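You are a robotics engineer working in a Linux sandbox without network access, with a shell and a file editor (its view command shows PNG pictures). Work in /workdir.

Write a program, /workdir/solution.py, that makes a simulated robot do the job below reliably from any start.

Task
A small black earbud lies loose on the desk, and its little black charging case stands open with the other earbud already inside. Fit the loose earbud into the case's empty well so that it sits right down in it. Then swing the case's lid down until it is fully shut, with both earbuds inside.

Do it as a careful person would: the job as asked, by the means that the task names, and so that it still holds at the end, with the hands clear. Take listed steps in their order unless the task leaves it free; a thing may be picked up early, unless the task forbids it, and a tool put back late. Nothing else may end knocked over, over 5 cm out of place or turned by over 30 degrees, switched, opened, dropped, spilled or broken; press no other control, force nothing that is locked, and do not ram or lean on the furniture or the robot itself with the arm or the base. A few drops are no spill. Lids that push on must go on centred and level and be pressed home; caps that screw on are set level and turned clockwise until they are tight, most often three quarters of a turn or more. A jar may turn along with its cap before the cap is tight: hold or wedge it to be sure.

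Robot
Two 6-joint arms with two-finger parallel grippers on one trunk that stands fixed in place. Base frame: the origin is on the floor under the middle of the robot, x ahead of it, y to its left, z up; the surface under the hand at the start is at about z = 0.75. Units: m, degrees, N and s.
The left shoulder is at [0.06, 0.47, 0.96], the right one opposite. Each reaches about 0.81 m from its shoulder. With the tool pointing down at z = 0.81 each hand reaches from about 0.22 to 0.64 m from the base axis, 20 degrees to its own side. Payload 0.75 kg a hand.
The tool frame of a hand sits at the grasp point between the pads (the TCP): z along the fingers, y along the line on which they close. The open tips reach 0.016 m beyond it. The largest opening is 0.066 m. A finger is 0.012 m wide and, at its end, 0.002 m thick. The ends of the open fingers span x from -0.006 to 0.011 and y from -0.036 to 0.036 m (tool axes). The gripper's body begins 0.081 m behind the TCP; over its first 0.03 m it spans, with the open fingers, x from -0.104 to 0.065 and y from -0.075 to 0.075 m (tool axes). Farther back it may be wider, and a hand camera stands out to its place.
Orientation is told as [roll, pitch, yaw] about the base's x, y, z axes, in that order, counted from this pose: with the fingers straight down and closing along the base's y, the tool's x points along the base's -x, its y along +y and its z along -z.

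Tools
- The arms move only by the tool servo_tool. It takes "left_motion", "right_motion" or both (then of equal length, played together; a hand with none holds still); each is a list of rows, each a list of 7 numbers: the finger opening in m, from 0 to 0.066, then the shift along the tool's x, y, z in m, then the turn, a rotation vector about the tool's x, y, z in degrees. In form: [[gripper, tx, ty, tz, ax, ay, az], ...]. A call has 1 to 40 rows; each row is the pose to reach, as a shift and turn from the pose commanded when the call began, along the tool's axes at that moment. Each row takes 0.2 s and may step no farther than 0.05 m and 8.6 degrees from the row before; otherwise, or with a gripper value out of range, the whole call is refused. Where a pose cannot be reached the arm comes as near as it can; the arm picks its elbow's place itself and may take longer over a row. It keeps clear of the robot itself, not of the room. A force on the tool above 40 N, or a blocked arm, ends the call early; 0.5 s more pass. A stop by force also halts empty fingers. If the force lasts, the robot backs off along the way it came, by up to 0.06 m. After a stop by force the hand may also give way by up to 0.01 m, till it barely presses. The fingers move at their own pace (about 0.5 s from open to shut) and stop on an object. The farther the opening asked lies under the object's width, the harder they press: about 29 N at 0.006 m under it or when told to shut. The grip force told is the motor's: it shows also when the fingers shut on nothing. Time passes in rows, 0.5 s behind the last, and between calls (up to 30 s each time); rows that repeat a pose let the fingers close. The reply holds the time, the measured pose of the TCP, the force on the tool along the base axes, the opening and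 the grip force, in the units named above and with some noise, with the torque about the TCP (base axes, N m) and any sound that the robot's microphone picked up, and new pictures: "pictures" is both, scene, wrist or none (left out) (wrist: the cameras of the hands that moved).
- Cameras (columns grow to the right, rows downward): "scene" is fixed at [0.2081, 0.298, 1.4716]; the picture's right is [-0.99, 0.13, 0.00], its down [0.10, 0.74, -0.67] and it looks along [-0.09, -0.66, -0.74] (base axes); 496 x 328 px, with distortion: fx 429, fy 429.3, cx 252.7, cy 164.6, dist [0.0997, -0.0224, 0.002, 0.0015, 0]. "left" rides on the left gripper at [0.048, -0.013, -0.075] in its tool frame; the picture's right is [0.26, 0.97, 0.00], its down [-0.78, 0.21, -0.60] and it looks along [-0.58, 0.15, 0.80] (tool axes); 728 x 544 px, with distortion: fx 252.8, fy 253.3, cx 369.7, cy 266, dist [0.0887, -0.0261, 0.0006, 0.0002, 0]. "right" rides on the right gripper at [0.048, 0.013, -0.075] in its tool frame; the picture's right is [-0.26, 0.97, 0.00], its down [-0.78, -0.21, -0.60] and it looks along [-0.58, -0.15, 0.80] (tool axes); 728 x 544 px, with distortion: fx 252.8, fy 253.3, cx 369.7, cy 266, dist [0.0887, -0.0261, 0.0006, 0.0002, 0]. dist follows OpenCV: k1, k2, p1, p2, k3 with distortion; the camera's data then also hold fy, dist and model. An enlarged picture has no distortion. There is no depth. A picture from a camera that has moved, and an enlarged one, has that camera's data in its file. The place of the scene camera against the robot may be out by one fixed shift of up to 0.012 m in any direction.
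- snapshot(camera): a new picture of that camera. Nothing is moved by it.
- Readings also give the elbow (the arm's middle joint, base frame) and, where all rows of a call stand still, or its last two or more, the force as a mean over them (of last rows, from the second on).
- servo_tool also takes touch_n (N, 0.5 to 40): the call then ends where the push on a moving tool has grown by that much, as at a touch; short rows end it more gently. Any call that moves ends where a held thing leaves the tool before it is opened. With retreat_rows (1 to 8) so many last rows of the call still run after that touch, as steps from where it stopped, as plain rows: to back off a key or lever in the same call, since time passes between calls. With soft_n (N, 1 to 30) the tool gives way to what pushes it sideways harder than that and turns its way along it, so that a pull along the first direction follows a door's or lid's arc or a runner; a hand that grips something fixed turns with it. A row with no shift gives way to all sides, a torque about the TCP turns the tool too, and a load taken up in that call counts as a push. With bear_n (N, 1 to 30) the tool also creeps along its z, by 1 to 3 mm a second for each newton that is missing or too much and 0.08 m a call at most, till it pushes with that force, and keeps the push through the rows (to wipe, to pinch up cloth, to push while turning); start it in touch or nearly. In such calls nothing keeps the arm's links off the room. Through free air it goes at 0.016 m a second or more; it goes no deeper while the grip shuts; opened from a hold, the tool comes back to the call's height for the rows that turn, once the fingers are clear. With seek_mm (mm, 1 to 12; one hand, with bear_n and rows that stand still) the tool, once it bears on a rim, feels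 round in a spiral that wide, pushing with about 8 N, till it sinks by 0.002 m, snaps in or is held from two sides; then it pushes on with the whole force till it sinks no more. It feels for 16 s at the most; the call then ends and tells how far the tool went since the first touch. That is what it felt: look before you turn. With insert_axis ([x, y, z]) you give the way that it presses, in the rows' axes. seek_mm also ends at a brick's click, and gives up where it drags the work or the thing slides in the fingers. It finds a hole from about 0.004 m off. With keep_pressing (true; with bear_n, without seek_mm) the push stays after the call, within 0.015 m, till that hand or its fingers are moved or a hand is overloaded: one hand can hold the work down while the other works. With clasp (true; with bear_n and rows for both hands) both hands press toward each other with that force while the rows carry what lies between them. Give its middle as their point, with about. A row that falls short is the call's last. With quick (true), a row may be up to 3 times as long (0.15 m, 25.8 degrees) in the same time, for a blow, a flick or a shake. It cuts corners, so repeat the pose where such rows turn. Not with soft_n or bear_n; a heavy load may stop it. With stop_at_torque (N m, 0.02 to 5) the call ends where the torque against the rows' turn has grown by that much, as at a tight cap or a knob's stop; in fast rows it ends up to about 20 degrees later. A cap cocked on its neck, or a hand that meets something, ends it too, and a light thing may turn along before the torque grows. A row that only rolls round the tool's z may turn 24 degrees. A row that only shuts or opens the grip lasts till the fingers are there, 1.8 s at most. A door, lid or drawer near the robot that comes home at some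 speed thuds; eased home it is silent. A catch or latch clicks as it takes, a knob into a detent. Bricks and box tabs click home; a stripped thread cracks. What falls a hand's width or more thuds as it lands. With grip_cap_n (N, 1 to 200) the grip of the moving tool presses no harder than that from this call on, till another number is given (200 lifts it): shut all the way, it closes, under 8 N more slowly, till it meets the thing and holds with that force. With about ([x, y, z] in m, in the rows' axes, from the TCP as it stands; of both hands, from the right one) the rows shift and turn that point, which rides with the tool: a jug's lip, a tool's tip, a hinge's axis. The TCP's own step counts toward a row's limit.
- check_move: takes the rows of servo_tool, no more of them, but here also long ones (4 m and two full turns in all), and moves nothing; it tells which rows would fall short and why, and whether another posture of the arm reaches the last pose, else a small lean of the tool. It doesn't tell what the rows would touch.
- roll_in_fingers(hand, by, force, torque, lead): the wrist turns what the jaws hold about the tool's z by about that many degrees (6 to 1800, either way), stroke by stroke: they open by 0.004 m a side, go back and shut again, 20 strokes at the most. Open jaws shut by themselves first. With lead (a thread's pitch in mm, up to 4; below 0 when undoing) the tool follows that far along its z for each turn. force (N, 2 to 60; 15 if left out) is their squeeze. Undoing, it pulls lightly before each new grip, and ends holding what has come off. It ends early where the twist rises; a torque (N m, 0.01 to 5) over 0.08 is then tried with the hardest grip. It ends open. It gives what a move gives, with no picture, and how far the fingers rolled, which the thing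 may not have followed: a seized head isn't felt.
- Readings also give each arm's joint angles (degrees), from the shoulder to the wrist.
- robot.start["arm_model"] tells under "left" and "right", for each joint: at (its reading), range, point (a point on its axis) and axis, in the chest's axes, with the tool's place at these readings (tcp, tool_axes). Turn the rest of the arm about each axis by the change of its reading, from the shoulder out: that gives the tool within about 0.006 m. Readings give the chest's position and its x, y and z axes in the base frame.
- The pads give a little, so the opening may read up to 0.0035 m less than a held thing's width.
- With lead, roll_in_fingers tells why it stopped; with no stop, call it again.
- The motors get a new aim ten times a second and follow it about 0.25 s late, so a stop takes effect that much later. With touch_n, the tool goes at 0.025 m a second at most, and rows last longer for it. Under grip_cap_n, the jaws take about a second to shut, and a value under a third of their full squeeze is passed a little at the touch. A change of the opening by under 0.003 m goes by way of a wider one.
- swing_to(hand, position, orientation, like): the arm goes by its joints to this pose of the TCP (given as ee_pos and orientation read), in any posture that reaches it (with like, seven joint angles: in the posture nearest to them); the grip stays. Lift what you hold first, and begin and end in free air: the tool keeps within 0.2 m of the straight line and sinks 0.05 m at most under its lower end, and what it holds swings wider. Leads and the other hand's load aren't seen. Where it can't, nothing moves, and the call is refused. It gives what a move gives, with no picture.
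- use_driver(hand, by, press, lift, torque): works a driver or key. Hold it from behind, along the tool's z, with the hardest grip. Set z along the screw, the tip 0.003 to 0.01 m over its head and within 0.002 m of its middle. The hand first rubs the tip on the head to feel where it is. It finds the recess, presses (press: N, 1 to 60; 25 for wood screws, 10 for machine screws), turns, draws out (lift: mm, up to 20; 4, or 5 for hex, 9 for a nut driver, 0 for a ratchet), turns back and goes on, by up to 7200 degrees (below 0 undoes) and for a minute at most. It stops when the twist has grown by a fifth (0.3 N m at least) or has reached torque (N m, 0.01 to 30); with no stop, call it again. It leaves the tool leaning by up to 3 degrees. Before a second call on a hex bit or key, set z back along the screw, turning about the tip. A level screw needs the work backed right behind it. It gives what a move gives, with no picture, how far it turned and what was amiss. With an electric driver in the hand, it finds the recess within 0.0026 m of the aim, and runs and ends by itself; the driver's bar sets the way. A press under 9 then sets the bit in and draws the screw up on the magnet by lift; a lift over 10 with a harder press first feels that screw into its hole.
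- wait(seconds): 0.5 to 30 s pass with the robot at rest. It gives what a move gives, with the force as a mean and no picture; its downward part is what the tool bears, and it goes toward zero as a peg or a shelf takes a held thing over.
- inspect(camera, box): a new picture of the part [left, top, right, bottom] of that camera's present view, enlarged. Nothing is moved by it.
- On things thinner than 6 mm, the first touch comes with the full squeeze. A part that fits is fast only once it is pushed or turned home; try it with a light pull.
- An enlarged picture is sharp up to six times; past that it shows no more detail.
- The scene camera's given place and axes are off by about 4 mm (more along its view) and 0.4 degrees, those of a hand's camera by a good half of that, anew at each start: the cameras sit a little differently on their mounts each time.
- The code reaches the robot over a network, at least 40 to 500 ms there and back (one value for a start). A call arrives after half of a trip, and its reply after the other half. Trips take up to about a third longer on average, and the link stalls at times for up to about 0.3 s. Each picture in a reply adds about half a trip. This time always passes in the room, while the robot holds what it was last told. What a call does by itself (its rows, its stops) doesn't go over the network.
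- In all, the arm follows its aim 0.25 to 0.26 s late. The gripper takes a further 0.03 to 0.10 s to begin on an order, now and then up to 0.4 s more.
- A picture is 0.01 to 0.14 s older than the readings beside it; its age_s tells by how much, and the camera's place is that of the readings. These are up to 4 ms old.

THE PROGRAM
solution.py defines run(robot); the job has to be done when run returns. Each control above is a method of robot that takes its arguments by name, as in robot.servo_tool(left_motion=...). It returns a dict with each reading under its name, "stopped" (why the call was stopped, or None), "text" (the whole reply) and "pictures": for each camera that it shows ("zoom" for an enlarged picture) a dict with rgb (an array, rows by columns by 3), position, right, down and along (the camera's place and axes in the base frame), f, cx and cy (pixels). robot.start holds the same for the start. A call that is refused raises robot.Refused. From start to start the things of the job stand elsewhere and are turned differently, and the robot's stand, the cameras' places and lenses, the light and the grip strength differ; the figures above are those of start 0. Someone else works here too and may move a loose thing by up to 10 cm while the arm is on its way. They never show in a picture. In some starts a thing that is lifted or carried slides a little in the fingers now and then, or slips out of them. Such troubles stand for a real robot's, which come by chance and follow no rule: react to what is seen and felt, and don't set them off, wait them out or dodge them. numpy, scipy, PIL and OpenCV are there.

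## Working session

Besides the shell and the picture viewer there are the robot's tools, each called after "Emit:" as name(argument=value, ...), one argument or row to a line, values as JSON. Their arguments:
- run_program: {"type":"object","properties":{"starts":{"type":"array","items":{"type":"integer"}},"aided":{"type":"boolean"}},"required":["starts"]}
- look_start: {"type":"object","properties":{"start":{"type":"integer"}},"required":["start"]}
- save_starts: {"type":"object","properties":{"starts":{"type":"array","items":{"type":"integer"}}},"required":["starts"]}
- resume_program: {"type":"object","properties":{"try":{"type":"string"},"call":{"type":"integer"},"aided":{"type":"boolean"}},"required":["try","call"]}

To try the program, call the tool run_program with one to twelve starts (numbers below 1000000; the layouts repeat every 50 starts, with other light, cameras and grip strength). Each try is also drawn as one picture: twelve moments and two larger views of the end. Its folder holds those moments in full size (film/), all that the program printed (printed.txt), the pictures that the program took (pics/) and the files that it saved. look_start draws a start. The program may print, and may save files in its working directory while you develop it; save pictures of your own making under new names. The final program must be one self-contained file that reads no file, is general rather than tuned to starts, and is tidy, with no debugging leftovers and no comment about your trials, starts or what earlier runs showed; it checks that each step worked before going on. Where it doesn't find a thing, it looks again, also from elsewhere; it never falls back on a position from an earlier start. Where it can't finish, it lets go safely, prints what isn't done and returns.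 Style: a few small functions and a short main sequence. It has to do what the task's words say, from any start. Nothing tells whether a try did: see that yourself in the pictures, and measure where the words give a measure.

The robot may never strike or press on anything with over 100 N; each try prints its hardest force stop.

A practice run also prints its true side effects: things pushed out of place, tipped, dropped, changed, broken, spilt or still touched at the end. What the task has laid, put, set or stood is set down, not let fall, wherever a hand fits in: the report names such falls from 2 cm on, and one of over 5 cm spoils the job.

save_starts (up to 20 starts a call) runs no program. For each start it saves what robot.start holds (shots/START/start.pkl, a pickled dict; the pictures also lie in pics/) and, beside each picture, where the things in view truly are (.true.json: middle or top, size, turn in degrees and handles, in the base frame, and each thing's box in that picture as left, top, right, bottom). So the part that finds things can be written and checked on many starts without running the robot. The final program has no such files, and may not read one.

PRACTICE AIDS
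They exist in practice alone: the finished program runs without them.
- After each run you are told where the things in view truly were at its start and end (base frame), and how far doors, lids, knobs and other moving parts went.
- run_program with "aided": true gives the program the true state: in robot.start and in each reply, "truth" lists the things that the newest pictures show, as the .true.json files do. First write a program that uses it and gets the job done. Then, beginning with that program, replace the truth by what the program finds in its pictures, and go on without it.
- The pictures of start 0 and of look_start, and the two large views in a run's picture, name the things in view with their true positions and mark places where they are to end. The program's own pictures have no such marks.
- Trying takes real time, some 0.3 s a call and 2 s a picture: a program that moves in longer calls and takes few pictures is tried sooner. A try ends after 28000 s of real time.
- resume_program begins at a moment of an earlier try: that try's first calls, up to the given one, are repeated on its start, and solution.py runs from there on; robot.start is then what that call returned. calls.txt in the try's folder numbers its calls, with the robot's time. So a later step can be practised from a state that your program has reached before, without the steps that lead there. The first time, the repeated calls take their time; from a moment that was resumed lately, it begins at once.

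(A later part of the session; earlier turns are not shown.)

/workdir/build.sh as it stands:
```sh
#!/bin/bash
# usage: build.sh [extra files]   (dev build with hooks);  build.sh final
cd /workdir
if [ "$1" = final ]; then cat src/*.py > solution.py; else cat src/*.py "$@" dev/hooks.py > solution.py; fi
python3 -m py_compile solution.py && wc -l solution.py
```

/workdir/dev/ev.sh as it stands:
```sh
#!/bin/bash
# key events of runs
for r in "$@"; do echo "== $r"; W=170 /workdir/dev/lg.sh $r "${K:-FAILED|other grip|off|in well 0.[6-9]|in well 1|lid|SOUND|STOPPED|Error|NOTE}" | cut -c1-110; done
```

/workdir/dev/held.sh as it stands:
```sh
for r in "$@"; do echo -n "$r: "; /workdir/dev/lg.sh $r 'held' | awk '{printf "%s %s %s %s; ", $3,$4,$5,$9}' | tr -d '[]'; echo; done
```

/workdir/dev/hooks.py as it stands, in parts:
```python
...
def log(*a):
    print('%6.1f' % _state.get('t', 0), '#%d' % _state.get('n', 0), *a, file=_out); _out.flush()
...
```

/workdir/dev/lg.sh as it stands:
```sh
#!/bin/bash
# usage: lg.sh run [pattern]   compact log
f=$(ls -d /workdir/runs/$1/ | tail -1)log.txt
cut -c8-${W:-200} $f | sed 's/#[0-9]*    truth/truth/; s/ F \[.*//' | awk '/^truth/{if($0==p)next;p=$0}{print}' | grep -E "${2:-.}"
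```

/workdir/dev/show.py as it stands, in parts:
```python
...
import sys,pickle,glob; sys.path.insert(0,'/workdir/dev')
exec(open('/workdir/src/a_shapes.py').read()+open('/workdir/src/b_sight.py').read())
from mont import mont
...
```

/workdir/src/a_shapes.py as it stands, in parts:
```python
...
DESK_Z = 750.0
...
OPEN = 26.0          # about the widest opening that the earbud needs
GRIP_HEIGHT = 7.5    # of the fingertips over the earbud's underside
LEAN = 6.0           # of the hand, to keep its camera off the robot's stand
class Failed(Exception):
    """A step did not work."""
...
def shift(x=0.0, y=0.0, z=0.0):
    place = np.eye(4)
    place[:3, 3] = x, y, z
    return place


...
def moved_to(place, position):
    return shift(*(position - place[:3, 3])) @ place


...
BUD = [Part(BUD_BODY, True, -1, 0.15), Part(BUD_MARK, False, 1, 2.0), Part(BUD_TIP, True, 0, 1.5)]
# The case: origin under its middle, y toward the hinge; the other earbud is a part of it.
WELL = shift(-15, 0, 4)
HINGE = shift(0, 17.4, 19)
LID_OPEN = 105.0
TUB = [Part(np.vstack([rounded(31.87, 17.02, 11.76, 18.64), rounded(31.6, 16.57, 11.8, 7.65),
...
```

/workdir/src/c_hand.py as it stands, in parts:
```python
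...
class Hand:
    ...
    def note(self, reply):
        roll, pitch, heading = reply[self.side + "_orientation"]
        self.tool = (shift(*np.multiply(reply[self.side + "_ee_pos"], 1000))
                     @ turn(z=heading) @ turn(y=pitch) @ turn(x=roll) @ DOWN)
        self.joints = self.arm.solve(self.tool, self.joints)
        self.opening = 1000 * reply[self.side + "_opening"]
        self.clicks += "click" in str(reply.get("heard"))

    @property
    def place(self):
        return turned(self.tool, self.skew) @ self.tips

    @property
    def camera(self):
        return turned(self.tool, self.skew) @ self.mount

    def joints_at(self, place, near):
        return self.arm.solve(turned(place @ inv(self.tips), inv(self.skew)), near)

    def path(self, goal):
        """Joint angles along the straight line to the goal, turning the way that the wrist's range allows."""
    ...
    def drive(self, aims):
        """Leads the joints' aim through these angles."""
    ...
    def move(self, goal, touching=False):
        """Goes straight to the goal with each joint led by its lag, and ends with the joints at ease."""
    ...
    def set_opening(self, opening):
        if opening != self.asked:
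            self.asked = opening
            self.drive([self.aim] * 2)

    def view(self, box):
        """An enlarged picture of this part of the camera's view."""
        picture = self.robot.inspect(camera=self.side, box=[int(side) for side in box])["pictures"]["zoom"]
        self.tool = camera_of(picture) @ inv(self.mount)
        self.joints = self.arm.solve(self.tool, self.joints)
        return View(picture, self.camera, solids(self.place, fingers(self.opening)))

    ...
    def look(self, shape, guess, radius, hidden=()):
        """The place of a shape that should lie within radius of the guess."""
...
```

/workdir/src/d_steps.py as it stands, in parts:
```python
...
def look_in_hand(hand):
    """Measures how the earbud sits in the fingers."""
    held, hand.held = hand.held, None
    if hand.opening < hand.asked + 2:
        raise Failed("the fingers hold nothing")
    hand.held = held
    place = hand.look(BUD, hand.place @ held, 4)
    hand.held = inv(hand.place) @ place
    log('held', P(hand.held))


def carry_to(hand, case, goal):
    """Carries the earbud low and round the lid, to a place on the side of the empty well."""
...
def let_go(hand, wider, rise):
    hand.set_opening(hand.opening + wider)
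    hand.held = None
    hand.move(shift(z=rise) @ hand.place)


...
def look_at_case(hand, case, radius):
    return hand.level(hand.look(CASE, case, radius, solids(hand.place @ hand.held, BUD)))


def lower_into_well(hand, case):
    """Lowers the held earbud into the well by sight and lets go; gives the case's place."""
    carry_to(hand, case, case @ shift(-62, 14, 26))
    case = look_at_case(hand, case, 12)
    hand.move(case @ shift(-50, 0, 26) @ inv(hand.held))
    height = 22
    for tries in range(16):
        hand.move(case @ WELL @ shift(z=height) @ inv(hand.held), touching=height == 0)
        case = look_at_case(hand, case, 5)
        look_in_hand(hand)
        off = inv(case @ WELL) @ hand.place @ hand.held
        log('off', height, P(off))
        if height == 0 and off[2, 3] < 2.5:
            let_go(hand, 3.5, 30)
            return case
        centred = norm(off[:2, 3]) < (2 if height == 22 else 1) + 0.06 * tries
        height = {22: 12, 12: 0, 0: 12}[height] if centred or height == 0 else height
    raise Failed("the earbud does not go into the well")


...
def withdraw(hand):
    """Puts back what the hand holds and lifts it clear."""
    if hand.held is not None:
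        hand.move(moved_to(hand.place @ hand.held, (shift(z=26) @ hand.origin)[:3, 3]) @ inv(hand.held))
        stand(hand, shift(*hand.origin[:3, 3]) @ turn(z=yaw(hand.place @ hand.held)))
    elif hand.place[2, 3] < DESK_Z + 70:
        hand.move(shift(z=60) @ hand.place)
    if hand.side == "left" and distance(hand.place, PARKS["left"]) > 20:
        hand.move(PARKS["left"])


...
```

Emit:
run_program(
  starts=[52,54,56,58,59,60,61,64],
  aided=true,
)

```text
start 52: the program ran to its end; ended at 181 s after 98 calls; force stops 0; side effects: none; picture: runs/022_start52/film.png
truly, at the start (base frame, m): left earbud middle [0.251, -0.013, 0.759], turned 58.0 degrees; left earbud well top [0.28, -0.135, 0.754], turned -88.0 degrees; earbud case lid middle [0.309, -0.15, 0.784], turned to 105.0 degrees (shut 0.0, open 105.0); keyboard right alt key middle [0.389, -0.01, 0.759], slid to -0.0 (shut 0.0, open 0.002); keyboard menu key middle [0.387, -0.038, 0.759], slid to -0.0 (shut 0.0, open 0.002); upper mouse button middle [0.474, -0.408, 0.813], slid to -0.0 (shut 0.0, open 0.001); keyboard right control key middle [0.386, -0.066, 0.759], slid to -0.0 (shut 0.0, open 0.002); keyboard slash key middle [0.407, -0.021, 0.759], slid to -0.0 (shut 0.0, open 0.002); keyboard dot key middle [0.408, -0.002, 0.759], slid to -0.0 (shut 0.0, open 0.002); keyboard left arrow key middle [0.384, -0.093, 0.759], slid to -0.0 (shut 0.0, open 0.002); keyboard right shift key middle [0.405, -0.055, 0.759], slid to -0.0 (shut 0.0, open 0.002); upright mouse middle [0.448, -0.395, 0.792], turned -102.0 degrees; keyboard comma key middle [0.409, 0.016, 0.759], slid to -0.0 (shut 0.0, open 0.002); keyboard space key middle [0.393, 0.064, 0.759], slid to -0.0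 (shut 0.0, open 0.002); keyboard m key middle [0.41, 0.035, 0.759], slid to -0.0 (shut 0.0, open 0.002); keyboard down arrow key middle [0.383, -0.112, 0.759], slid to -0.0 (shut 0.0, open 0.002)
truly, at the end (base frame, m): left earbud middle [0.279, -0.132, 0.763], turned -88.0 degrees; left earbud well top [0.28, -0.131, 0.754], turned -86.0 degrees; earbud case lid middle [0.28, -0.146, 0.777], turned to -0.0 degrees (shut 0.0, open 105.0); cord sleeve middle [0.316, 0.349, 0.758], turned -87.0 degrees; upright mouse middle [0.448, -0.395, 0.792], turned -102.0 degrees; keyboard keypad enter key middle [0.387, -0.209, 0.759], slid to -0.0 (shut 0.0, open 0.002); headphone lead middle [0.403, 0.353, 0.758]; mouse mat middle [0.446, -0.363, 0.751], turned -94.0 degrees; keyboard keypad dot key middle [0.379, -0.19, 0.759], slid to -0.0 (shut 0.0, open 0.002); keyboard keypad three key middle [0.397, -0.191, 0.759], slid to -0.0 (shut 0.0, open 0.002); right earbud middle [0.28, -0.16, 0.763], turned -88.0 degrees; keyboard keypad plus key middle [0.424, -0.211, 0.759], slid to -0.0 (shut 0.0, open 0.002); keyboard s key middle [0.434, 0.135, 0.759], slid to -0.0 (shut 0.0, open 0.002); keyboard keypad six key middle [0.416, -0.192, 0.759], slid to -0.0 (shut 0.0, open 0.002); keyboard c key middle [0.414, 0.109, 0.759], slid to -0.0 (shut 0.0, open 0.002); keyboard keypad two key middle [0.398, -0.173, 0.759], slid to -0.0 (shut 0.0, open 0.002)
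truly, parts that move: earbud case lid turns from 0 (shut) to 105 (open) degrees: 105 at the start, -0 to 105 on the way, -0 at the end; keyboard right alt key slides from 0 (shut) to 2 (open) mm: -0 at the start, -0 to -0 on the way, -0 at the end; keyboard menu key slides from 0 (shut) to 2 (open) mm: -0 at the start, -0 to -0 on the way, -0 at the end; upper mouse button slides from 0 (shut) to 1 (open) mm: -0 at the start, -0 to -0 on the way, -0 at the end; keyboard right control key slides from 0 (shut) to 2 (open) mm: -0 at the start, -0 to -0 on the way, -0 at the end; keyboard slash key slides from 0 (shut) to 2 (open) mm: -0 at the start, -0 to -0 on the way, -0 at the end; keyboard dot key slides from 0 (shut) to 2 (open) mm: -0 at the start, -0 to -0 on the way, -0 at the end; keyboard left arrow key slides from 0 (shut) to 2 (open) mm: -0 at the start, -0 to -0 on the way, -0 at the end
FAILED a thing is not to be seen where it should be

start 54: the program ran to its end; ended at 125 s after 72 calls; force stops 0; side effects: none; picture: runs/022_start54/film.png
truly, at the start (base frame, m): left earbud middle [0.31, -0.016, 0.759], turned 103.0 degrees; left earbud well top [0.28, -0.135, 0.754], turned -88.0 degrees; earbud case lid middle [0.309, -0.15, 0.784], turned to 105.0 degrees (shut 0.0, open 105.0); left monitor power button middle [0.493, -0.266, 1.101], slid to -0.0 (shut 0.0, open 0.002); keyboard keypad enter key middle [0.387, -0.209, 0.759], slid to -0.0 (shut 0.0, open 0.002); keyboard keypad dot key middle [0.379, -0.19, 0.759], slid to -0.0 (shut 0.0, open 0.002); right earbud middle [0.28, -0.165, 0.763], turned -90.0 degrees; keyboard keypad three key middle [0.397, -0.191, 0.759], slid to -0.0 (shut 0.0, open 0.002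); keyboard keypad plus key middle [0.424, -0.211, 0.759], slid to -0.0 (shut 0.0, open 0.002); keyboard keypad zero key middle [0.38, -0.163, 0.759], slid to -0.0 (shut 0.0, open 0.002); earbud case middle [0.28, -0.15, 0.759], turned -90.0 degrees; keyboard keypad six key middle [0.416, -0.193, 0.759], slid to -0.0 (shut 0.0, open 0.002); keyboard keypad two key middle [0.398, -0.173, 0.759], slid to -0.0 (shut 0.0, open 0.002); upper mouse button middle [0.474, -0.408, 0.813], slid to -0.0 (shut 0.0, open 0.001); keyboard keypad five key middle [0.417, -0.174, 0.759], slid to -0.0 (shut 0.0, open 0.002); keyboard keypad nine key middle [0.434, -0.194, 0.759], slid to -0.0 (shut 0.0, open 0.002)
truly, at the end (base frame, m): left earbud middle [0.276, -0.134, 0.763], turned -89.0 degrees; left earbud well top [0.276, -0.133, 0.754], turned -87.0 degrees; earbud case lid middle [0.277, -0.148, 0.777], turned to -0.0 degrees (shut 0.0, open 105.0); cord sleeve middle [0.316, 0.349, 0.758], turned -87.0 degrees; upper mouse button middle [0.474, -0.408, 0.813], slid to -0.0 (shut 0.0, open 0.001); keyboard control key middle [0.4, 0.184, 0.759], slid to -0.0 (shut 0.0, open 0.002); upright mouse middle [0.448, -0.395, 0.792], turned -102.0 degrees; keyboard function key middle [0.398, 0.158, 0.759], slid to -0.0 (shut 0.0, open 0.002); keyboard shift key middle [0.418, 0.176, 0.759], slid to -0.0 (shut 0.0, open 0.002); keyboard keypad enter key middle [0.387, -0.209, 0.759], slid to -0.0 (shut 0.0, open 0.002); headphone lead middle [0.403, 0.353, 0.758]; keyboard alt key middle [0.397, 0.135, 0.759], slid to -0.0 (shut 0.0, open 0.002); lower mouse button middle [0.471, -0.421, 0.791], slid to -0.0 (shut 0.0, open 0.001); keyboard caps lock key middle [0.437, 0.179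, 0.759], slid to -0.0 (shut 0.0, open 0.002); keyboard keypad dot key middle [0.379, -0.19, 0.759], slid to -0.0 (shut 0.0, open 0.002); keyboard z key middle [0.416, 0.146, 0.759], slid to -0.0 (shut 0.0, open 0.002)
truly, parts that move: earbud case lid turns from 0 (shut) to 105 (open) degrees: 105 at the start, -0 to 105 on the way, -0 at the end; left monitor power button slides from 0 (shut) to 2 (open) mm: -0 at the start, -0 to -0 on the way, -0 at the end; keyboard keypad enter key slides from 0 (shut) to 2 (open) mm: -0 at the start, -0 to -0 on the way, -0 at the end; keyboard keypad dot key slides from 0 (shut) to 2 (open) mm: -0 at the start, -0 to -0 on the way, -0 at the end; keyboard keypad three key slides from 0 (shut) to 2 (open) mm: -0 at the start, -0 to -0 on the way, -0 at the end; keyboard keypad plus key slides from 0 (shut) to 2 (open) mm: -0 at the start, -0 to -0 on the way, -0 at the end; keyboard keypad zero key slides from 0 (shut) to 2 (open) mm: -0 at the start, -0 to -0 on the way, -0 at the end; keyboard keypad six key slides from 0 (shut) to 2 (open) mm: -0 at the start, -0 to -0 on the way, -0 at the end

start 56: the program ran to its end; ended at 154 s after 82 calls; force stops 0; side effects: none; picture: runs/022_start56/film.png
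truly, at the start (base frame, m): left earbud middle [0.224, -0.004, 0.759], turned -50.0 degrees; left earbud well top [0.28, -0.135, 0.754], turned -88.0 degrees; earbud case lid middle [0.309, -0.15, 0.784], turned to 105.0 degrees (shut 0.0, open 105.0); keyboard right alt key middle [0.389, -0.01, 0.759], slid to -0.0 (shut 0.0, open 0.002); keyboard menu key middle [0.387, -0.038, 0.759], slid to -0.0 (shut 0.0, open 0.002); keyboard space key middle [0.393, 0.064, 0.759], slid to -0.0 (shut 0.0, open 0.002); keyboard dot key middle [0.408, -0.002, 0.759], slid to -0.0 (shut 0.0, open 0.002); keyboard comma key middle [0.409, 0.016, 0.759], slid to -0.0 (shut 0.0, open 0.002); keyboard slash key middle [0.407, -0.021, 0.759], slid to -0.0 (shut 0.0, open 0.002); keyboard m key middle [0.41, 0.035, 0.759], slid to -0.0 (shut 0.0, open 0.002); keyboard right control key middle [0.386, -0.066, 0.759], slid to -0.0 (shut 0.0, open 0.002); keyboard n key middle [0.411, 0.053, 0.759], slid to -0.0 (shut 0.0, open 0.002); keyboard right shift key middle [0.405, -0.055, 0.759], slid to -0.0 (shut 0.0, open 0.002); keyboard b key middle [0.412, 0.072, 0.759], slid to -0.0 (shut 0.0, open 0.002); keyboard l key middle [0.427, 0.006, 0.759], slid to -0.0 (shut 0.0, open 0.002); keyboard semicolon key middle [0.426, -0.012, 0.759], slid to -0.0 (shut 0.0, open 0.002)
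truly, at the end (base frame, m): left earbud middle [0.279, -0.134, 0.763], turned -90.0 degrees; left earbud well top [0.28, -0.133, 0.754], turned -87.0 degrees; earbud case lid middle [0.28, -0.148, 0.777], turned to -0.0 degrees (shut 0.0, open 105.0); cord sleeve middle [0.316, 0.349, 0.758], turned -87.0 degrees; upright mouse middle [0.448, -0.395, 0.792], turned -102.0 degrees; keyboard function key middle [0.398, 0.158, 0.759], slid to -0.0 (shut 0.0, open 0.002); keyboard shift key middle [0.418, 0.176, 0.759], slid to -0.0 (shut 0.0, open 0.002); keyboard keypad enter key middle [0.387, -0.209, 0.759], slid to -0.0 (shut 0.0, open 0.002); headphone lead middle [0.403, 0.353, 0.758]; keyboard alt key middle [0.397, 0.135, 0.759], slid to -0.0 (shut 0.0, open 0.002); keyboard keypad dot key middle [0.379, -0.19, 0.759], slid to -0.0 (shut 0.0, open 0.002); keyboard caps lock key middle [0.437, 0.179, 0.759], slid to -0.0 (shut 0.0, open 0.002); keyboard z key middle [0.416, 0.146, 0.759], slid to -0.0 (shut 0.0, open 0.002); mouse mat middle [0.446, -0.363, 0.751], turned -94.0 degrees; right earbud middle [0.279, -0.164, 0.763], turned -91.0 degrees; keyboard keypad three key middle [0.397, -0.191, 0.759], slid to -0.0 (shut 0.0, open 0.002)
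truly, parts that move: earbud case lid turns from 0 (shut) to 105 (open) degrees: 105 at the start, -0 to 105 on the way, -0 at the end; keyboard right alt key slides from 0 (shut) to 2 (open) mm: -0 at the start, -0 to -0 on the way, -0 at the end; keyboard menu key slides from 0 (shut) to 2 (open) mm: -0 at the start, -0 to -0 on the way, -0 at the end; keyboard space key slides from 0 (shut) to 2 (open) mm: -0 at the start, -0 to -0 on the way, -0 at the end; keyboard dot key slides from 0 (shut) to 2 (open) mm: -0 at the start, -0 to -0 on the way, -0 at the end; keyboard comma key slides from 0 (shut) to 2 (open) mm: -0 at the start, -0 to -0 on the way, -0 at the end; keyboard slash key slides from 0 (shut) to 2 (open) mm: -0 at the start, -0 to -0 on the way, -0 at the end; keyboard m key slides from 0 (shut) to 2 (open) mm: -0 at the start, -0 to -0 on the way, -0 at the end
FAILED a thing is not to be seen where it should be

start 58: the program ran to its end; ended at 144 s after 82 calls; force stops 0; side effects: none; picture: runs/022_start58/film.png
truly, at the start (base frame, m): left earbud middle [0.328, -0.08, 0.759], turned -92.0 degrees; left earbud well top [0.28, -0.135, 0.754], turned -88.0 degrees; earbud case lid middle [0.309, -0.15, 0.784], turned to 105.0 degrees (shut 0.0, open 105.0); left monitor power button middle [0.493, -0.266, 1.101], slid to -0.0 (shut 0.0, open 0.002); keyboard right alt key middle [0.389, -0.01, 0.759], slid to -0.0 (shut 0.0, open 0.002); keyboard menu key middle [0.387, -0.038, 0.759], slid to -0.0 (shut 0.0, open 0.002); keyboard space key middle [0.393, 0.064, 0.759], slid to -0.0 (shut 0.0, open 0.002); keyboard dot key middle [0.408, -0.002, 0.759], slid to -0.0 (shut 0.0, open 0.002); keyboard comma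 key middle [0.409, 0.016, 0.759], slid to -0.0 (shut 0.0, open 0.002); keyboard slash key middle [0.407, -0.021, 0.759], slid to -0.0 (shut 0.0, open 0.002); keyboard m key middle [0.41, 0.035, 0.759], slid to -0.0 (shut 0.0, open 0.002); keyboard right control key middle [0.386, -0.066, 0.759], slid to -0.0 (shut 0.0, open 0.002); keyboard n key middle [0.411, 0.053, 0.759], slid to -0.0 (shut 0.0, open 0.002); keyboard right shift key middle [0.405, -0.055, 0.759], slid to -0.0 (shut 0.0, open 0.002); keyboard l key middle [0.427, 0.006, 0.759], slid to -0.0 (shut 0.0, open 0.002); keyboard b key middle [0.412, 0.072, 0.759], slid to -0.0 (shut 0.0, open 0.002)
truly, at the end (base frame, m): left earbud middle [0.277, -0.135, 0.763], turned -90.0 degrees; left earbud well top [0.278, -0.134, 0.754], turned -88.0 degrees; earbud case lid middle [0.278, -0.149, 0.777], turned to -0.0 degrees (shut 0.0, open 105.0); cord sleeve middle [0.316, 0.349, 0.758], turned -87.0 degrees; upper mouse button middle [0.474, -0.408, 0.813], slid to -0.0 (shut 0.0, open 0.001); keyboard control key middle [0.4, 0.184, 0.759], slid to -0.0 (shut 0.0, open 0.002); upright mouse middle [0.448, -0.395, 0.792], turned -102.0 degrees; keyboard function key middle [0.398, 0.158, 0.759], slid to -0.0 (shut 0.0, open 0.002); keyboard shift key middle [0.418, 0.176, 0.759], slid to -0.0 (shut 0.0, open 0.002); headphone lead middle [0.403, 0.353, 0.758]; keyboard alt key middle [0.397, 0.135, 0.759], slid to -0.0 (shut 0.0, open 0.002); keyboard caps lock key middle [0.437, 0.179, 0.759], slid to -0.0 (shut 0.0, open 0.002); keyboard keypad enter key middle [0.387, -0.209, 0.759], slid to -0.0 (shut 0.0, open 0.002); keyboard z key middle [0.416, 0.146, 0.759], slid to -0.0 (shut 0.0, open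 0.002); mouse mat middle [0.446, -0.363, 0.751], turned -94.0 degrees; keyboard keypad dot key middle [0.379, -0.19, 0.759], slid to -0.0 (shut 0.0, open 0.002)
truly, parts that move: earbud case lid turns from 0 (shut) to 105 (open) degrees: 105 at the start, -0 to 105 on the way, -0 at the end; left monitor power button slides from 0 (shut) to 2 (open) mm: -0 at the start, -0 to -0 on the way, -0 at the end; keyboard right alt key slides from 0 (shut) to 2 (open) mm: -0 at the start, -0 to -0 on the way, -0 at the end; keyboard menu key slides from 0 (shut) to 2 (open) mm: -0 at the start, -0 to -0 on the way, -0 at the end; keyboard space key slides from 0 (shut) to 2 (open) mm: -0 at the start, -0 to -0 on the way, -0 at the end; keyboard dot key slides from 0 (shut) to 2 (open) mm: -0 at the start, -0 to -0 on the way, -0 at the end; keyboard comma key slides from 0 (shut) to 2 (open) mm: -0 at the start, -0 to -0 on the way, -0 at the end; keyboard slash key slides from 0 (shut) to 2 (open) mm: -0 at the start, -0 to -0 on the way, -0 at the end
FAILED a thing is not to be seen where it should be

start 59: the program ran to its end; ended at 115 s after 67 calls; force stops 0; side effects: none; picture: runs/022_start59/film.png
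truly, at the start (base frame, m): left earbud middle [0.331, -0.069, 0.759], turned 114.0 degrees; left earbud well top [0.28, -0.135, 0.754], turned -88.0 degrees; earbud case lid middle [0.309, -0.15, 0.784], turned to 105.0 degrees (shut 0.0, open 105.0); keyboard right alt key middle [0.389, -0.01, 0.759], slid to -0.0 (shut 0.0, open 0.002); keyboard dot key middle [0.408, -0.002, 0.759], slid to -0.0 (shut 0.0, open 0.002); keyboard comma key middle [0.409, 0.016, 0.759], slid to -0.0 (shut 0.0, open 0.002); keyboard menu key middle [0.387, -0.038, 0.759], slid to -0.0 (shut 0.0, open 0.002); keyboard slash key middle [0.407, -0.021, 0.759], slid to -0.0 (shut 0.0, open 0.002); keyboard m key middle [0.41, 0.035, 0.759], slid to -0.0 (shut 0.0, open 0.002); keyboard space key middle [0.393, 0.064, 0.759], slid to -0.0 (shut 0.0, open 0.002); keyboard l key middle [0.427, 0.006, 0.759], slid to -0.0 (shut 0.0, open 0.002); keyboard n key middle [0.411, 0.053, 0.759], slid to -0.0 (shut 0.0, open 0.002); keyboard semicolon key middle [0.426, -0.012, 0.759], slid to -0.0 (shut 0.0, open 0.002); keyboard k key middle [0.428, 0.025, 0.759], slid to -0.0 (shut 0.0, open 0.002); upper mouse button middle [0.474, -0.408, 0.813], slid to -0.0 (shut 0.0, open 0.001); keyboard right control key middle [0.386, -0.066, 0.759], slid to -0.0 (shut 0.0, open 0.002)
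truly, at the end (base frame, m): left earbud middle [0.274, -0.135, 0.763], turned -88.0 degrees; left earbud well top [0.275, -0.134, 0.754], turned -86.0 degrees; earbud case lid middle [0.276, -0.149, 0.777], turned to -0.0 degrees (shut 0.0, open 105.0); left monitor power button middle [0.493, -0.266, 1.101], slid to -0.0 (shut 0.0, open 0.002); cord sleeve middle [0.316, 0.349, 0.758], turned -87.0 degrees; keyboard control key middle [0.4, 0.184, 0.759], slid to -0.0 (shut 0.0, open 0.002); upright mouse middle [0.448, -0.395, 0.792], turned -102.0 degrees; keyboard function key middle [0.398, 0.158, 0.759], slid to -0.0 (shut 0.0, open 0.002); keyboard shift key middle [0.418, 0.176, 0.759], slid to -0.0 (shut 0.0, open 0.002); headphone lead middle [0.403, 0.353, 0.758]; keyboard keypad enter key middle [0.387, -0.209, 0.759], slid to -0.0 (shut 0.0, open 0.002); mouse mat middle [0.446, -0.363, 0.751], turned -94.0 degrees; keyboard alt key middle [0.397, 0.135, 0.759], slid to -0.0 (shut 0.0, open 0.002); keyboard caps lock key middle [0.437, 0.179, 0.759], slid to -0.0 (shut 0.0, open 0.002); keyboard z key middle [0.416, 0.146, 0.759], slid to -0.0 (shut 0.0, open 0.002); keyboard keypad dot key middle [0.379, -0.19, 0.759], slid to -0.0 (shut 0.0, open 0.002)
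truly, parts that move: earbud case lid turns from 0 (shut) to 105 (open) degrees: 105 at the start, -0 to 105 on the way, -0 at the end; keyboard right alt key slides from 0 (shut) to 2 (open) mm: -0 at the start, -0 to -0 on the way, -0 at the end; keyboard dot key slides from 0 (shut) to 2 (open) mm: -0 at the start, -0 to -0 on the way, -0 at the end; keyboard comma key slides from 0 (shut) to 2 (open) mm: -0 at the start, -0 to -0 on the way, -0 at the end; keyboard menu key slides from 0 (shut) to 2 (open) mm: -0 at the start, -0 to -0 on the way, -0 at the end; keyboard slash key slides from 0 (shut) to 2 (open) mm: -0 at the start, -0 to -0 on the way, -0 at the end; keyboard m key slides from 0 (shut) to 2 (open) mm: -0 at the start, -0 to -0 on the way, -0 at the end; keyboard space key slides from 0 (shut) to 2 (open) mm: -0 at the start, -0 to -0 on the way, -0 at the end

start 60: the program ran to its end; ended at 116 s after 64 calls; force stops 0; side effects: none; picture: runs/022_start60/film.png
truly, at the start (base frame, m): left earbud middle [0.223, 0.008, 0.759], turned -117.0 degrees; left earbud well top [0.28, -0.135, 0.754], turned -88.0 degrees; earbud case lid middle [0.309, -0.15, 0.784], turned to 105.0 degrees (shut 0.0, open 105.0); keyboard right alt key middle [0.389, -0.01, 0.759], slid to -0.0 (shut 0.0, open 0.002); keyboard menu key middle [0.387, -0.038, 0.759], slid to -0.0 (shut 0.0, open 0.002); keyboard dot key middle [0.408, -0.002, 0.759], slid to -0.0 (shut 0.0, open 0.002); keyboard comma key middle [0.409, 0.016, 0.759], slid to -0.0 (shut 0.0, open 0.002); keyboard slash key middle [0.407, -0.021, 0.759], slid to -0.0 (shut 0.0, open 0.002); keyboard m key middle [0.41, 0.035, 0.759], slid to -0.0 (shut 0.0,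 open 0.002); keyboard space key middle [0.393, 0.064, 0.759], slid to -0.0 (shut 0.0, open 0.002); keyboard n key middle [0.411, 0.053, 0.759], slid to -0.0 (shut 0.0, open 0.002); keyboard l key middle [0.427, 0.006, 0.759], slid to -0.0 (shut 0.0, open 0.002); keyboard semicolon key middle [0.426, -0.012, 0.759], slid to -0.0 (shut 0.0, open 0.002); keyboard right control key middle [0.386, -0.066, 0.759], slid to -0.0 (shut 0.0, open 0.002); keyboard k key middle [0.428, 0.025, 0.759], slid to -0.0 (shut 0.0, open 0.002); keyboard right shift key middle [0.405, -0.055, 0.759], slid to -0.0 (shut 0.0, open 0.002)
truly, at the end (base frame, m): left earbud well top [0.278, -0.134, 0.754], turned -88.0 degrees; earbud case lid middle [0.277, -0.149, 0.777], turned to -0.0 degrees (shut 0.0, open 105.0); left monitor power button middle [0.493, -0.266, 1.101], slid to -0.0 (shut 0.0, open 0.002); upper mouse button middle [0.474, -0.408, 0.813], slid to -0.0 (shut 0.0, open 0.001); cord sleeve middle [0.316, 0.349, 0.758], turned -87.0 degrees; keyboard control key middle [0.4, 0.184, 0.759], slid to -0.0 (shut 0.0, open 0.002); upright mouse middle [0.448, -0.395, 0.792], turned -102.0 degrees; keyboard function key middle [0.398, 0.158, 0.759], slid to -0.0 (shut 0.0, open 0.002); keyboard shift key middle [0.418, 0.176, 0.759], slid to -0.0 (shut 0.0, open 0.002); keyboard alt key middle [0.397, 0.135, 0.759], slid to -0.0 (shut 0.0, open 0.002); keyboard keypad enter key middle [0.387, -0.209, 0.759], slid to -0.0 (shut 0.0, open 0.002); keyboard z key middle [0.416, 0.146, 0.759], slid to -0.0 (shut 0.0, open 0.002); keyboard caps lock key middle [0.437, 0.179, 0.759], slid to -0.0 (shut 0.0, open 0.002); mouse mat middle [0.446, -0.363, 0.751], turned -94.0 degrees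; headphone lead middle [0.403, 0.353, 0.758]; keyboard a key middle [0.435, 0.154, 0.759], slid to -0.0 (shut 0.0, open 0.002)
truly, parts that move: earbud case lid turns from 0 (shut) to 105 (open) degrees: 105 at the start, -0 to 105 on the way, -0 at the end; keyboard right alt key slides from 0 (shut) to 2 (open) mm: -0 at the start, -0 to -0 on the way, -0 at the end; keyboard menu key slides from 0 (shut) to 2 (open) mm: -0 at the start, -0 to -0 on the way, -0 at the end; keyboard dot key slides from 0 (shut) to 2 (open) mm: -0 at the start, -0 to -0 on the way, -0 at the end; keyboard comma key slides from 0 (shut) to 2 (open) mm: -0 at the start, -0 to -0 on the way, -0 at the end; keyboard slash key slides from 0 (shut) to 2 (open) mm: -0 at the start, -0 to -0 on the way, -0 at the end; keyboard m key slides from 0 (shut) to 2 (open) mm: -0 at the start, -0 to -0 on the way, -0 at the end; keyboard space key slides from 0 (shut) to 2 (open) mm: -0 at the start, -0 to -0 on the way, -0 at the end

start 61: the program ran to its end; ended at 154 s after 82 calls; force stops 0; side effects: none; picture: runs/022_start61/film.png
truly, at the start (base frame, m): left earbud middle [0.255, 0.049, 0.759], turned -138.0 degrees; left earbud well top [0.28, -0.135, 0.754], turned -88.0 degrees; earbud case lid middle [0.309, -0.15, 0.784], turned to 105.0 degrees (shut 0.0, open 105.0); keyboard right alt key middle [0.389, -0.01, 0.759], slid to -0.0 (shut 0.0, open 0.002); keyboard comma key middle [0.409, 0.016, 0.759], slid to -0.0 (shut 0.0, open 0.002); keyboard dot key middle [0.408, -0.002, 0.759], slid to -0.0 (shut 0.0, open 0.002); keyboard m key middle [0.41, 0.035, 0.759], slid to -0.0 (shut 0.0, open 0.002); keyboard space key middle [0.393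, 0.064, 0.759], slid to -0.0 (shut 0.0, open 0.002); keyboard menu key middle [0.387, -0.038, 0.759], slid to -0.0 (shut 0.0, open 0.002); keyboard slash key middle [0.407, -0.021, 0.759], slid to -0.0 (shut 0.0, open 0.002); keyboard n key middle [0.411, 0.053, 0.759], slid to -0.0 (shut 0.0, open 0.002); keyboard l key middle [0.427, 0.006, 0.759], slid to -0.0 (shut 0.0, open 0.002); keyboard k key middle [0.428, 0.025, 0.759], slid to -0.0 (shut 0.0, open 0.002); keyboard semicolon key middle [0.426, -0.012, 0.759], slid to -0.0 (shut 0.0, open 0.002); keyboard j key middle [0.429, 0.043, 0.759], slid to -0.0 (shut 0.0, open 0.002); keyboard b key middle [0.412, 0.072, 0.759], slid to -0.0 (shut 0.0, open 0.002)
truly, at the end (base frame, m): left earbud middle [0.277, -0.134, 0.763], turned -90.0 degrees; left earbud well top [0.277, -0.133, 0.754], turned -88.0 degrees; earbud case lid middle [0.277, -0.148, 0.777], turned to -0.0 degrees (shut 0.0, open 105.0); upper mouse button middle [0.474, -0.408, 0.813], slid to -0.0 (shut 0.0, open 0.001); cord sleeve middle [0.316, 0.349, 0.758], turned -87.0 degrees; upright mouse middle [0.448, -0.395, 0.792], turned -102.0 degrees; keyboard control key middle [0.4, 0.184, 0.759], slid to -0.0 (shut 0.0, open 0.002); keyboard function key middle [0.398, 0.158, 0.759], slid to -0.0 (shut 0.0, open 0.002); keyboard shift key middle [0.418, 0.176, 0.759], slid to -0.0 (shut 0.0, open 0.002); keyboard keypad enter key middle [0.387, -0.209, 0.759], slid to -0.0 (shut 0.0, open 0.002); mouse mat middle [0.446, -0.363, 0.751], turned -94.0 degrees; keyboard alt key middle [0.397, 0.135, 0.759], slid to -0.0 (shut 0.0, open 0.002); headphone lead middle [0.403, 0.353, 0.758]; keyboard caps lock key middle [0.437, 0.179, 0.759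], slid to -0.0 (shut 0.0, open 0.002); keyboard keypad dot key middle [0.379, -0.19, 0.759], slid to -0.0 (shut 0.0, open 0.002); keyboard z key middle [0.416, 0.146, 0.759], slid to -0.0 (shut 0.0, open 0.002)
truly, parts that move: earbud case lid turns from 0 (shut) to 105 (open) degrees: 105 at the start, -0 to 105 on the way, -0 at the end; keyboard right alt key slides from 0 (shut) to 2 (open) mm: -0 at the start, -0 to -0 on the way, -0 at the end; keyboard comma key slides from 0 (shut) to 2 (open) mm: -0 at the start, -0 to -0 on the way, -0 at the end; keyboard dot key slides from 0 (shut) to 2 (open) mm: -0 at the start, -0 to -0 on the way, -0 at the end; keyboard m key slides from 0 (shut) to 2 (open) mm: -0 at the start, -0 to -0 on the way, -0 at the end; keyboard space key slides from 0 (shut) to 2 (open) mm: -0 at the start, -0 to -0 on the way, -0 at the end; keyboard menu key slides from 0 (shut) to 2 (open) mm: -0 at the start, -0 to -0 on the way, -0 at the end; keyboard slash key slides from 0 (shut) to 2 (open) mm: -0 at the start, -0 to -0 on the way, -0 at the end
FAILED a thing is not to be seen where it should be

start 64: the program ran to its end; ended at 121 s after 67 calls; force stops 0; side effects: none; picture: runs/022_start64/film.png
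truly, at the start (base frame, m): left earbud middle [0.245, -0.051, 0.759], turned -14.0 degrees; left earbud well top [0.28, -0.135, 0.754], turned -88.0 degrees; earbud case lid middle [0.309, -0.15, 0.784], turned to 105.0 degrees (shut 0.0, open 105.0); left monitor power button middle [0.493, -0.266, 1.101], slid to -0.0 (shut 0.0, open 0.002); keyboard right alt key middle [0.389, -0.01, 0.759], slid to -0.0 (shut 0.0, open 0.002); right earbud middle [0.28, -0.165, 0.763], turned -90.0 degrees; keyboard menu key middle [0.387, -0.038, 0.759], slid to -0.0 (shut 0.0, open 0.002); upper mouse button middle [0.474, -0.408, 0.813], slid to -0.0 (shut 0.0, open 0.001); keyboard space key middle [0.393, 0.064, 0.759], slid to -0.0 (shut 0.0, open 0.002); keyboard dot key middle [0.408, -0.002, 0.759], slid to -0.0 (shut 0.0, open 0.002); keyboard keypad enter key middle [0.387, -0.209, 0.759], slid to -0.0 (shut 0.0, open 0.002); keyboard comma key middle [0.409, 0.016, 0.759], slid to -0.0 (shut 0.0, open 0.002); keyboard slash key middle [0.407, -0.021, 0.759], slid to -0.0 (shut 0.0, open 0.002); keyboard right control key middle [0.386, -0.066, 0.759], slid to -0.0 (shut 0.0, open 0.002); keyboard m key middle [0.41, 0.035, 0.759], slid to -0.0 (shut 0.0, open 0.002); keyboard n key middle [0.411, 0.053, 0.759], slid to -0.0 (shut 0.0, open 0.002)
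truly, at the end (base frame, m): left earbud middle [0.276, -0.134, 0.763], turned -89.0 degrees; left earbud well top [0.277, -0.133, 0.754], turned -85.0 degrees; earbud case lid middle [0.278, -0.148, 0.777], turned to -0.0 degrees (shut 0.0, open 105.0); left monitor power button middle [0.493, -0.266, 1.101], slid to -0.0 (shut 0.0, open 0.002); cord sleeve middle [0.316, 0.349, 0.758], turned -87.0 degrees; upper mouse button middle [0.474, -0.408, 0.813], slid to -0.0 (shut 0.0, open 0.001); keyboard control key middle [0.4, 0.184, 0.759], slid to -0.0 (shut 0.0, open 0.002); upright mouse middle [0.448, -0.395, 0.792], turned -102.0 degrees; keyboard function key middle [0.398, 0.158, 0.759], slid to -0.0 (shut 0.0, open 0.002); keyboard shift key middle [0.418, 0.176, 0.759], slid to -0.0 (shut 0.0, open 0.002); keyboard keypad enter key middle [0.387, -0.209, 0.759], slid to -0.0 (shut 0.0, open 0.002); headphone lead middle [0.403, 0.353, 0.758]; keyboard alt key middle [0.397, 0.135, 0.759], slid to -0.0 (shut 0.0, open 0.002); mouse mat middle [0.446, -0.363, 0.751], turned -94.0 degrees; keyboard caps lock key middle [0.437, 0.179, 0.759], slid to -0.0 (shut 0.0, open 0.002); keyboard z key middle [0.416, 0.146, 0.759], slid to -0.0 (shut 0.0, open 0.002)
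truly, parts that move: earbud case lid turns from 0 (shut) to 105 (open) degrees: 105 at the start, -0 to 105 on the way, -0 at the end; left monitor power button slides from 0 (shut) to 2 (open) mm: -0 at the start, -0 to -0 on the way, -0 at the end; keyboard right alt key slides from 0 (shut) to 2 (open) mm: -0 at the start, -0 to -0 on the way, -0 at the end; keyboard menu key slides from 0 (shut) to 2 (open) mm: -0 at the start, -0 to -0 on the way, -0 at the end; upper mouse button slides from 0 (shut) to 1 (open) mm: -0 at the start, -0 to -0 on the way, -0 at the end; keyboard space key slides from 0 (shut) to 2 (open) mm: -0 at the start, -0 to -0 on the way, -0 at the end; keyboard dot key slides from 0 (shut) to 2 (open) mm: -0 at the start, -0 to -0 on the way, -0 at the end; keyboard keypad enter key slides from 0 (shut) to 2 (open) mm: -0 at the start, -0 to -0 on the way, -0 at the end
```

```bash
cd /workdir; for s in 52 56 58 61; do echo == $s; dev/lg.sh 022_start$s 'truth|FAILED' | grep -B2 FAILED | cut -c1-90; done; dev/lg.sh 021_start36 'truth|FAILED' | grep -B2 FAILED | cut -c1-90;  dev/held.sh 022_start{52,54,56,58,59,60,61,64}; K='off 0|in well 0.[6-9]' dev/ev.sh 022_start{52,54,56,58,59,60,61,64} | paste - - - | cut -c1-150; grep -h "opening 9\.\|opening 1[0-2]\.[0-9]" runs/022_*/log.txt | cut -c8-60 | head -20
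```

```text
== 52
truth ([0.251, -0.013, 0.759], 58.0, 0) ([0.28, -0.15, 0.759], -90.0, 0) 105.0
truth ([0.332, -0.063, 0.759], 58.0, 0) ([0.28, -0.15, 0.759], -90.0, 0) 105.0
#20 FAILED a thing is not to be seen where it should be
== 56
truth ([0.224, -0.004, 0.759], -50.0, 0) ([0.28, -0.15, 0.759], -90.0, 0) 105.0
truth ([0.288, -0.056, 0.759], -51.0, 0) ([0.28, -0.15, 0.759], -90.0, 0) 105.0
#21 FAILED a thing is not to be seen where it should be
== 58
truth ([0.328, -0.08, 0.759], -92.0, 0) ([0.28, -0.15, 0.759], -90.0, 0) 105.0
truth ([0.303, -0.024, 0.759], -93.0, 0) ([0.28, -0.15, 0.759], -90.0, 0) 105.0
#26 FAILED a thing is not to be seen where it should be
== 61
truth ([0.255, 0.049, 0.759], -138.0, 0) None 105.0
truth ([0.279, -0.031, 0.759], -137.0, 0) None 105.0
#21 FAILED a thing is not to be seen where it should be
truth ([0.22, -0.098, 0.759], -106.0, 0) ([0.28, -0.15, 0.759], -90.0, 0) 105.0
truth ([0.273, -0.071, 0.759], -114.0, 0) ([0.28, -0.15, 0.759], -90.0, 0) 105.0
#24 FAILED a thing is not to be seen where it should be
022_start52: -1.6 -0.1 8.0 -6.0; -1.6 -0.1 8.1 -5.9; -1.7 -0.1 8.1 -6.4; -1.7 -0.1 8.0 -6.4; -1.5 0.4 7.6 -8.9; -1.5 0.4 7.6 -8.7; -1.5 0.4 7.6 -8.8; -1.5 0.4 7.6 -8.7; 
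022_start54: -1.4 0.2 7.1 -6.4; -1.7 0.1 9.5 -6.3; -1.8 0.1 9.4 -6.7; -1.8 0.1 9.3 -6.7; -1.8 0.1 9.3 -6.8; 
022_start56: -1.9 -0.2 7.5 -5.9; -1.8 -0.2 7.4 -5.5; -2.1 -0.1 8.4 -6.6; -2.1 -0.1 8.4 -6.6; -2.0 -0.1 8.4 -6.5; 
022_start58: -1.0 -0.1 7.0 -6.3; -1.1 -0.0 7.0 -6.9; -1.2 -0.1 6.8 -7.0; -1.2 -0.1 6.8 -7.0; -1.3 -0.1 6.7 -7.5; 
022_start59: -2.0 -0.2 6.9 -5.9; -2.1 -0.2 8.1 -6.0; -2.1 -0.2 8.2 -6.2; -2.1 -0.2 8.1 -6.1; -2.3 -0.2 10.4 -5.9; 
022_start60: -1.3 0.0 7.7 -6.5; -1.3 0.0 7.6 -6.6; -1.3 0.0 7.5 -6.9; -1.3 0.1 7.4 -7.2; -1.3 0.0 7.3 -6.8; 
022_start61: -1.4 0.0 6.1 -6.9; -1.3 0.0 6.1 -6.5; -1.4 0.0 6.1 -7.0; -1.4 0.0 6.0 -6.9; -1.4 0.0 6.0 -6.9; 
022_start64: -0.3 -0.2 8.7 -6.2; -0.2 -0.1 8.7 -5.8; -0.3 -0.1 8.6 -6.4; -0.3 -0.2 8.6 -6.4; -0.3 -0.2 8.6 -6.5; -0.3 -0.2 8.5 -6.1; 
== 022_start52	#70 off 0 [-3.0 1.1 6.9 | -0.1 3.6 0.1]	#79 off 0 [-0.6 -0.0 1.8 | -0.1 0.0 -0.2]
#84 in well 0.93 [0.9 -1.0 0.2 | 0.4 1.7 0.4]	== 022_start54	#53 off 0 [0.0 -0.4 0.5 | -0.1 -0.0 -0.1]
#58 in well 0.91 [1.0 -0.8 -0.1 | 0.2 1.2 -0.1]	== 022_start56	#63 off 0 [-0.2 -0.0 0.8 | -0.4 0.1 -0.2]
#68 in well 0.93 [0.3 -0.4 0.1 | -0.1 1.2 -1.2]	== 022_start58	#63 off 0 [0.4 -1.0 1.3 | 0.1 0.2 0.0]
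#68 in well 0.93 [0.8 -0.8 0.7 | 0.4 1.9 0.3]	== 022_start59	#48 off 0 [0.1 -0.4 0.4 | -0.5 0.3 0.4]
#53 in well 0.93 [0.7 -0.6 0.2 | 0.2 1.4 -0.5]	== 022_start60	#45 off 0 [0.9 0.0 0.7 | -0.3 -0.1 -0.1]
#50 in well 0.93 [0.9 0.3 0.6 | 0.3 1.3 0.2]	== 022_start61	#63 off 0 [0.0 -0.7 2.2 | -0.2 0.1 0.1]
#68 in well 0.86 [0.4 -0.5 -0.1 | -0.0 1.0 0.7]	== 022_start64	#48 off 0 [-0.6 0.4 0.7 | -0.0 0.0 -0.1]
#53 in well 0.94 [0.4 -0.8 -0.1 | 0.1 1.4 -2.2]		
#53 opening 9.68 -> 15.100000000000001 13.9 [335.8 -6
#36 opening 9.68 -> 14.9 22.6 [311.9 -15.9 756.8 | ya
#47 opening 9.68 -> 14.8 29.9 [287.0 -54.8 756.5 | ya
#47 opening 9.68 -> 14.7 24.9 [302.7 -24.0 759.7 | ya
#31 opening 9.68 -> 15.100000000000001 31.0 [333.2 -6
#29 opening 9.68 -> 14.7 33.1 [223.2 10.7 761.1 | yaw
#47 opening 9.68 -> 14.8 29.1 [273.7 -21.2 757.4 | ya
#29 opening 9.68 -> 15.2 29.1 [243.3 -50.5 759.8 | ya
```

```bash
cd /workdir; dev/lg.sh 022_start52 | awk '/^#6[2-9] |^#7[0-9] |^truth/' | tail -32 | grep -v locate | cut -c1-140
```

```text
truth ([0.279, -0.135, 0.777], -90.0, 1) ([0.28, -0.15, 0.759], -90.0, 0) 105.0
#67 held [-1.7 -0.1 8.0 | -124.2 124.1 -6.4]
#67 off 12 [0.4 -1.0 14.1 | -0.2 0.1 -0.0]
#68 move r [275.6 -132.0 760.4 | yaw 0.7 tilt 6.0] d 14.1 err [1.74 3.77 6.36] [ 0.78 -0.58 -0.05]
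truth ([0.282, -0.132, 0.77], -90.0, 3) ([0.28, -0.149, 0.759], -90.0, 0) 105.0
#70 held [-1.5 0.4 7.6 | -125.4 126.1 -8.9]
#70 off 0 [-3.0 1.1 6.9 | -0.1 3.6 0.1]
#71 move r [276.1 -131.0 772.0 | yaw 0.3 tilt 6.0] d 5.8 err [-0.69 -0.97 -1.26] [-0.15  0.15  0.01]
truth ([0.279, -0.135, 0.774], -90.0, 1) ([0.28, -0.149, 0.759], -90.0, 0) 105.0
#73 held [-1.5 0.4 7.6 | -125.4 126.0 -8.7]
#73 off 12 [1.3 -1.5 10.8 | -0.3 -0.3 0.1]
#74 move r [276.7 -130.7 772.2 | yaw 0.3 tilt 5.9] d 2.3 err [0.65 0.42 0.25] [ 0.11 -0.28  0.07]
truth ([0.281, -0.134, 0.775], -90.0, 1) ([0.28, -0.149, 0.759], -90.0, 0) 105.0
#76 held [-1.5 0.4 7.6 | -125.4 126.1 -8.8]
#76 off 12 [-0.5 0.7 12.1 | 0.3 0.1 -0.0]
#77 move r [276.5 -130.8 760.3 | yaw 0.3 tilt 6.0] d 12.1 err [-0.51  0.86  1.44] [0.09 0.18 0.15]
truth ([0.28, -0.133, 0.764], -90.0, 1) ([0.28, -0.149, 0.759], -90.0, 0) 105.0
truth ([0.28, -0.133, 0.765], -90.0, 1) ([0.28, -0.149, 0.759], -90.0, 0) 105.0
#79 held [-1.5 0.4 7.6 | -125.4 126.0 -8.7]
#79 off 0 [-0.6 -0.0 1.8 | -0.1 0.0 -0.2]
truth ([0.28, -0.133, 0.763], -88.0, 0) ([0.282, -0.147, 0.759], -88.0, 0) 105.0
truth ([0.279, -0.132, 0.763], -88.0, 0) ([0.28, -0.146, 0.759], -88.0, 0) -0.0
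```

```bash
cd /workdir; python3 - <<'E'
p='src/a_shapes.py'; s=open(p).read()
s=s.replace("GRIP_HEIGHT = 7.5 ","GRIP_HEIGHT = 6.0 ").replace("WELL = shift(-15, 0, 4)\n","WELL = shift(-15, 0, 4)\nWELL_DEPTH = 7.5\n")
open(p,'w').write(s)
p='src/c_hand.py'; s=open(p).read()
s=s.replace('''    def joints_at(''','''    @property
    def holds(self):
        return self.held is not None and self.opening > self.asked + 2

    def joints_at(''')
open(p,'w').write(s)
p='src/d_steps.py'; s=open(p).read()
a=s.index('    held, hand.held = hand.held, None'); b=s.index("    log('held'")
s=s[:a]+'''    if not hand.holds:
        raise Failed("the fingers hold nothing")
    place = hand.look(BUD, hand.place @ hand.held, 4)
    hand.held = inv(hand.place) @ place
'''+s[b:]
s=s.replace('''        hand.move(case @ WELL @ shift(z=height) @ inv(hand.held), touching=height == 0)
''','''        lowest = WELL_DEPTH - inv(hand.held)[2, 3]   # the fingertips stay above the well
        hand.move(case @ WELL @ shift(z=max(height, lowest)) @ inv(hand.held), touching=height == 0)
''').replace("off[2, 3] < 2.5:","off[2, 3] < 4.5:")
s=s.replace('''    if hand.held is not None:
        hand.move(moved_to(''','''    hand.drive([hand.aim] * 2)
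    if hand.holds:
        hand.move(moved_to(''').replace('''    elif hand.place[2, 3] < DESK_Z + 70:
''','''    hand.held = None
    if hand.place[2, 3] < DESK_Z + 60:
''')
open(p,'w').write(s)
E
cat > dev/drop.py <<'E'

_lower = lower_into_well
_plan = []
def lower_into_well(hand, case):
    if not _plan:
        x = _state['truth']['left earbud']['centre'][0] if 'left earbud' in _state['truth'] else 0
        k = int(round(hand.origin[1, 3])) 
        _plan.extend(PLANS[PICK(hand)] + [None])
    spot = _plan[0]
    if spot is None: return _lower(hand, case)
    _plan.pop(0)
    carry_to(hand, case, case @ shift(-62, 14, 26))
    case = look_at_case(hand, case, 12)
    hand.move(case @ shift(*spot) @ inv(hand.held))
    asked = hand.asked
    hand.set_opening(hand.opening + 3.1); hand.drive([hand.aim] * 2); hand.set_opening(asked)
    hand.view([182, 100, 546, 373]); log('NOTE dropped at', spot, _state['truth'].get('left earbud'))
    look_in_hand(hand)
PLANS = [[(-62, 14, 26), (-90, 0, 26), (-15, 0, 26)], [(-70, 14, 26), (-24, 0, 26)], [(-70, 14, 26), (-33, 0, 26)], [(-70, 14, 26), (-40, 0, 26)]]
def PICK(hand): return {-5: 0, -12: 1, -24: 2, 6: 3}[int(round(1000 * [t for t in hand.robot.start['truth'] if t['name'] == 'left earbud'][0]['centre'][1]))]
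E
./build.sh dev/drop.py
```

```text
885 solution.py
```

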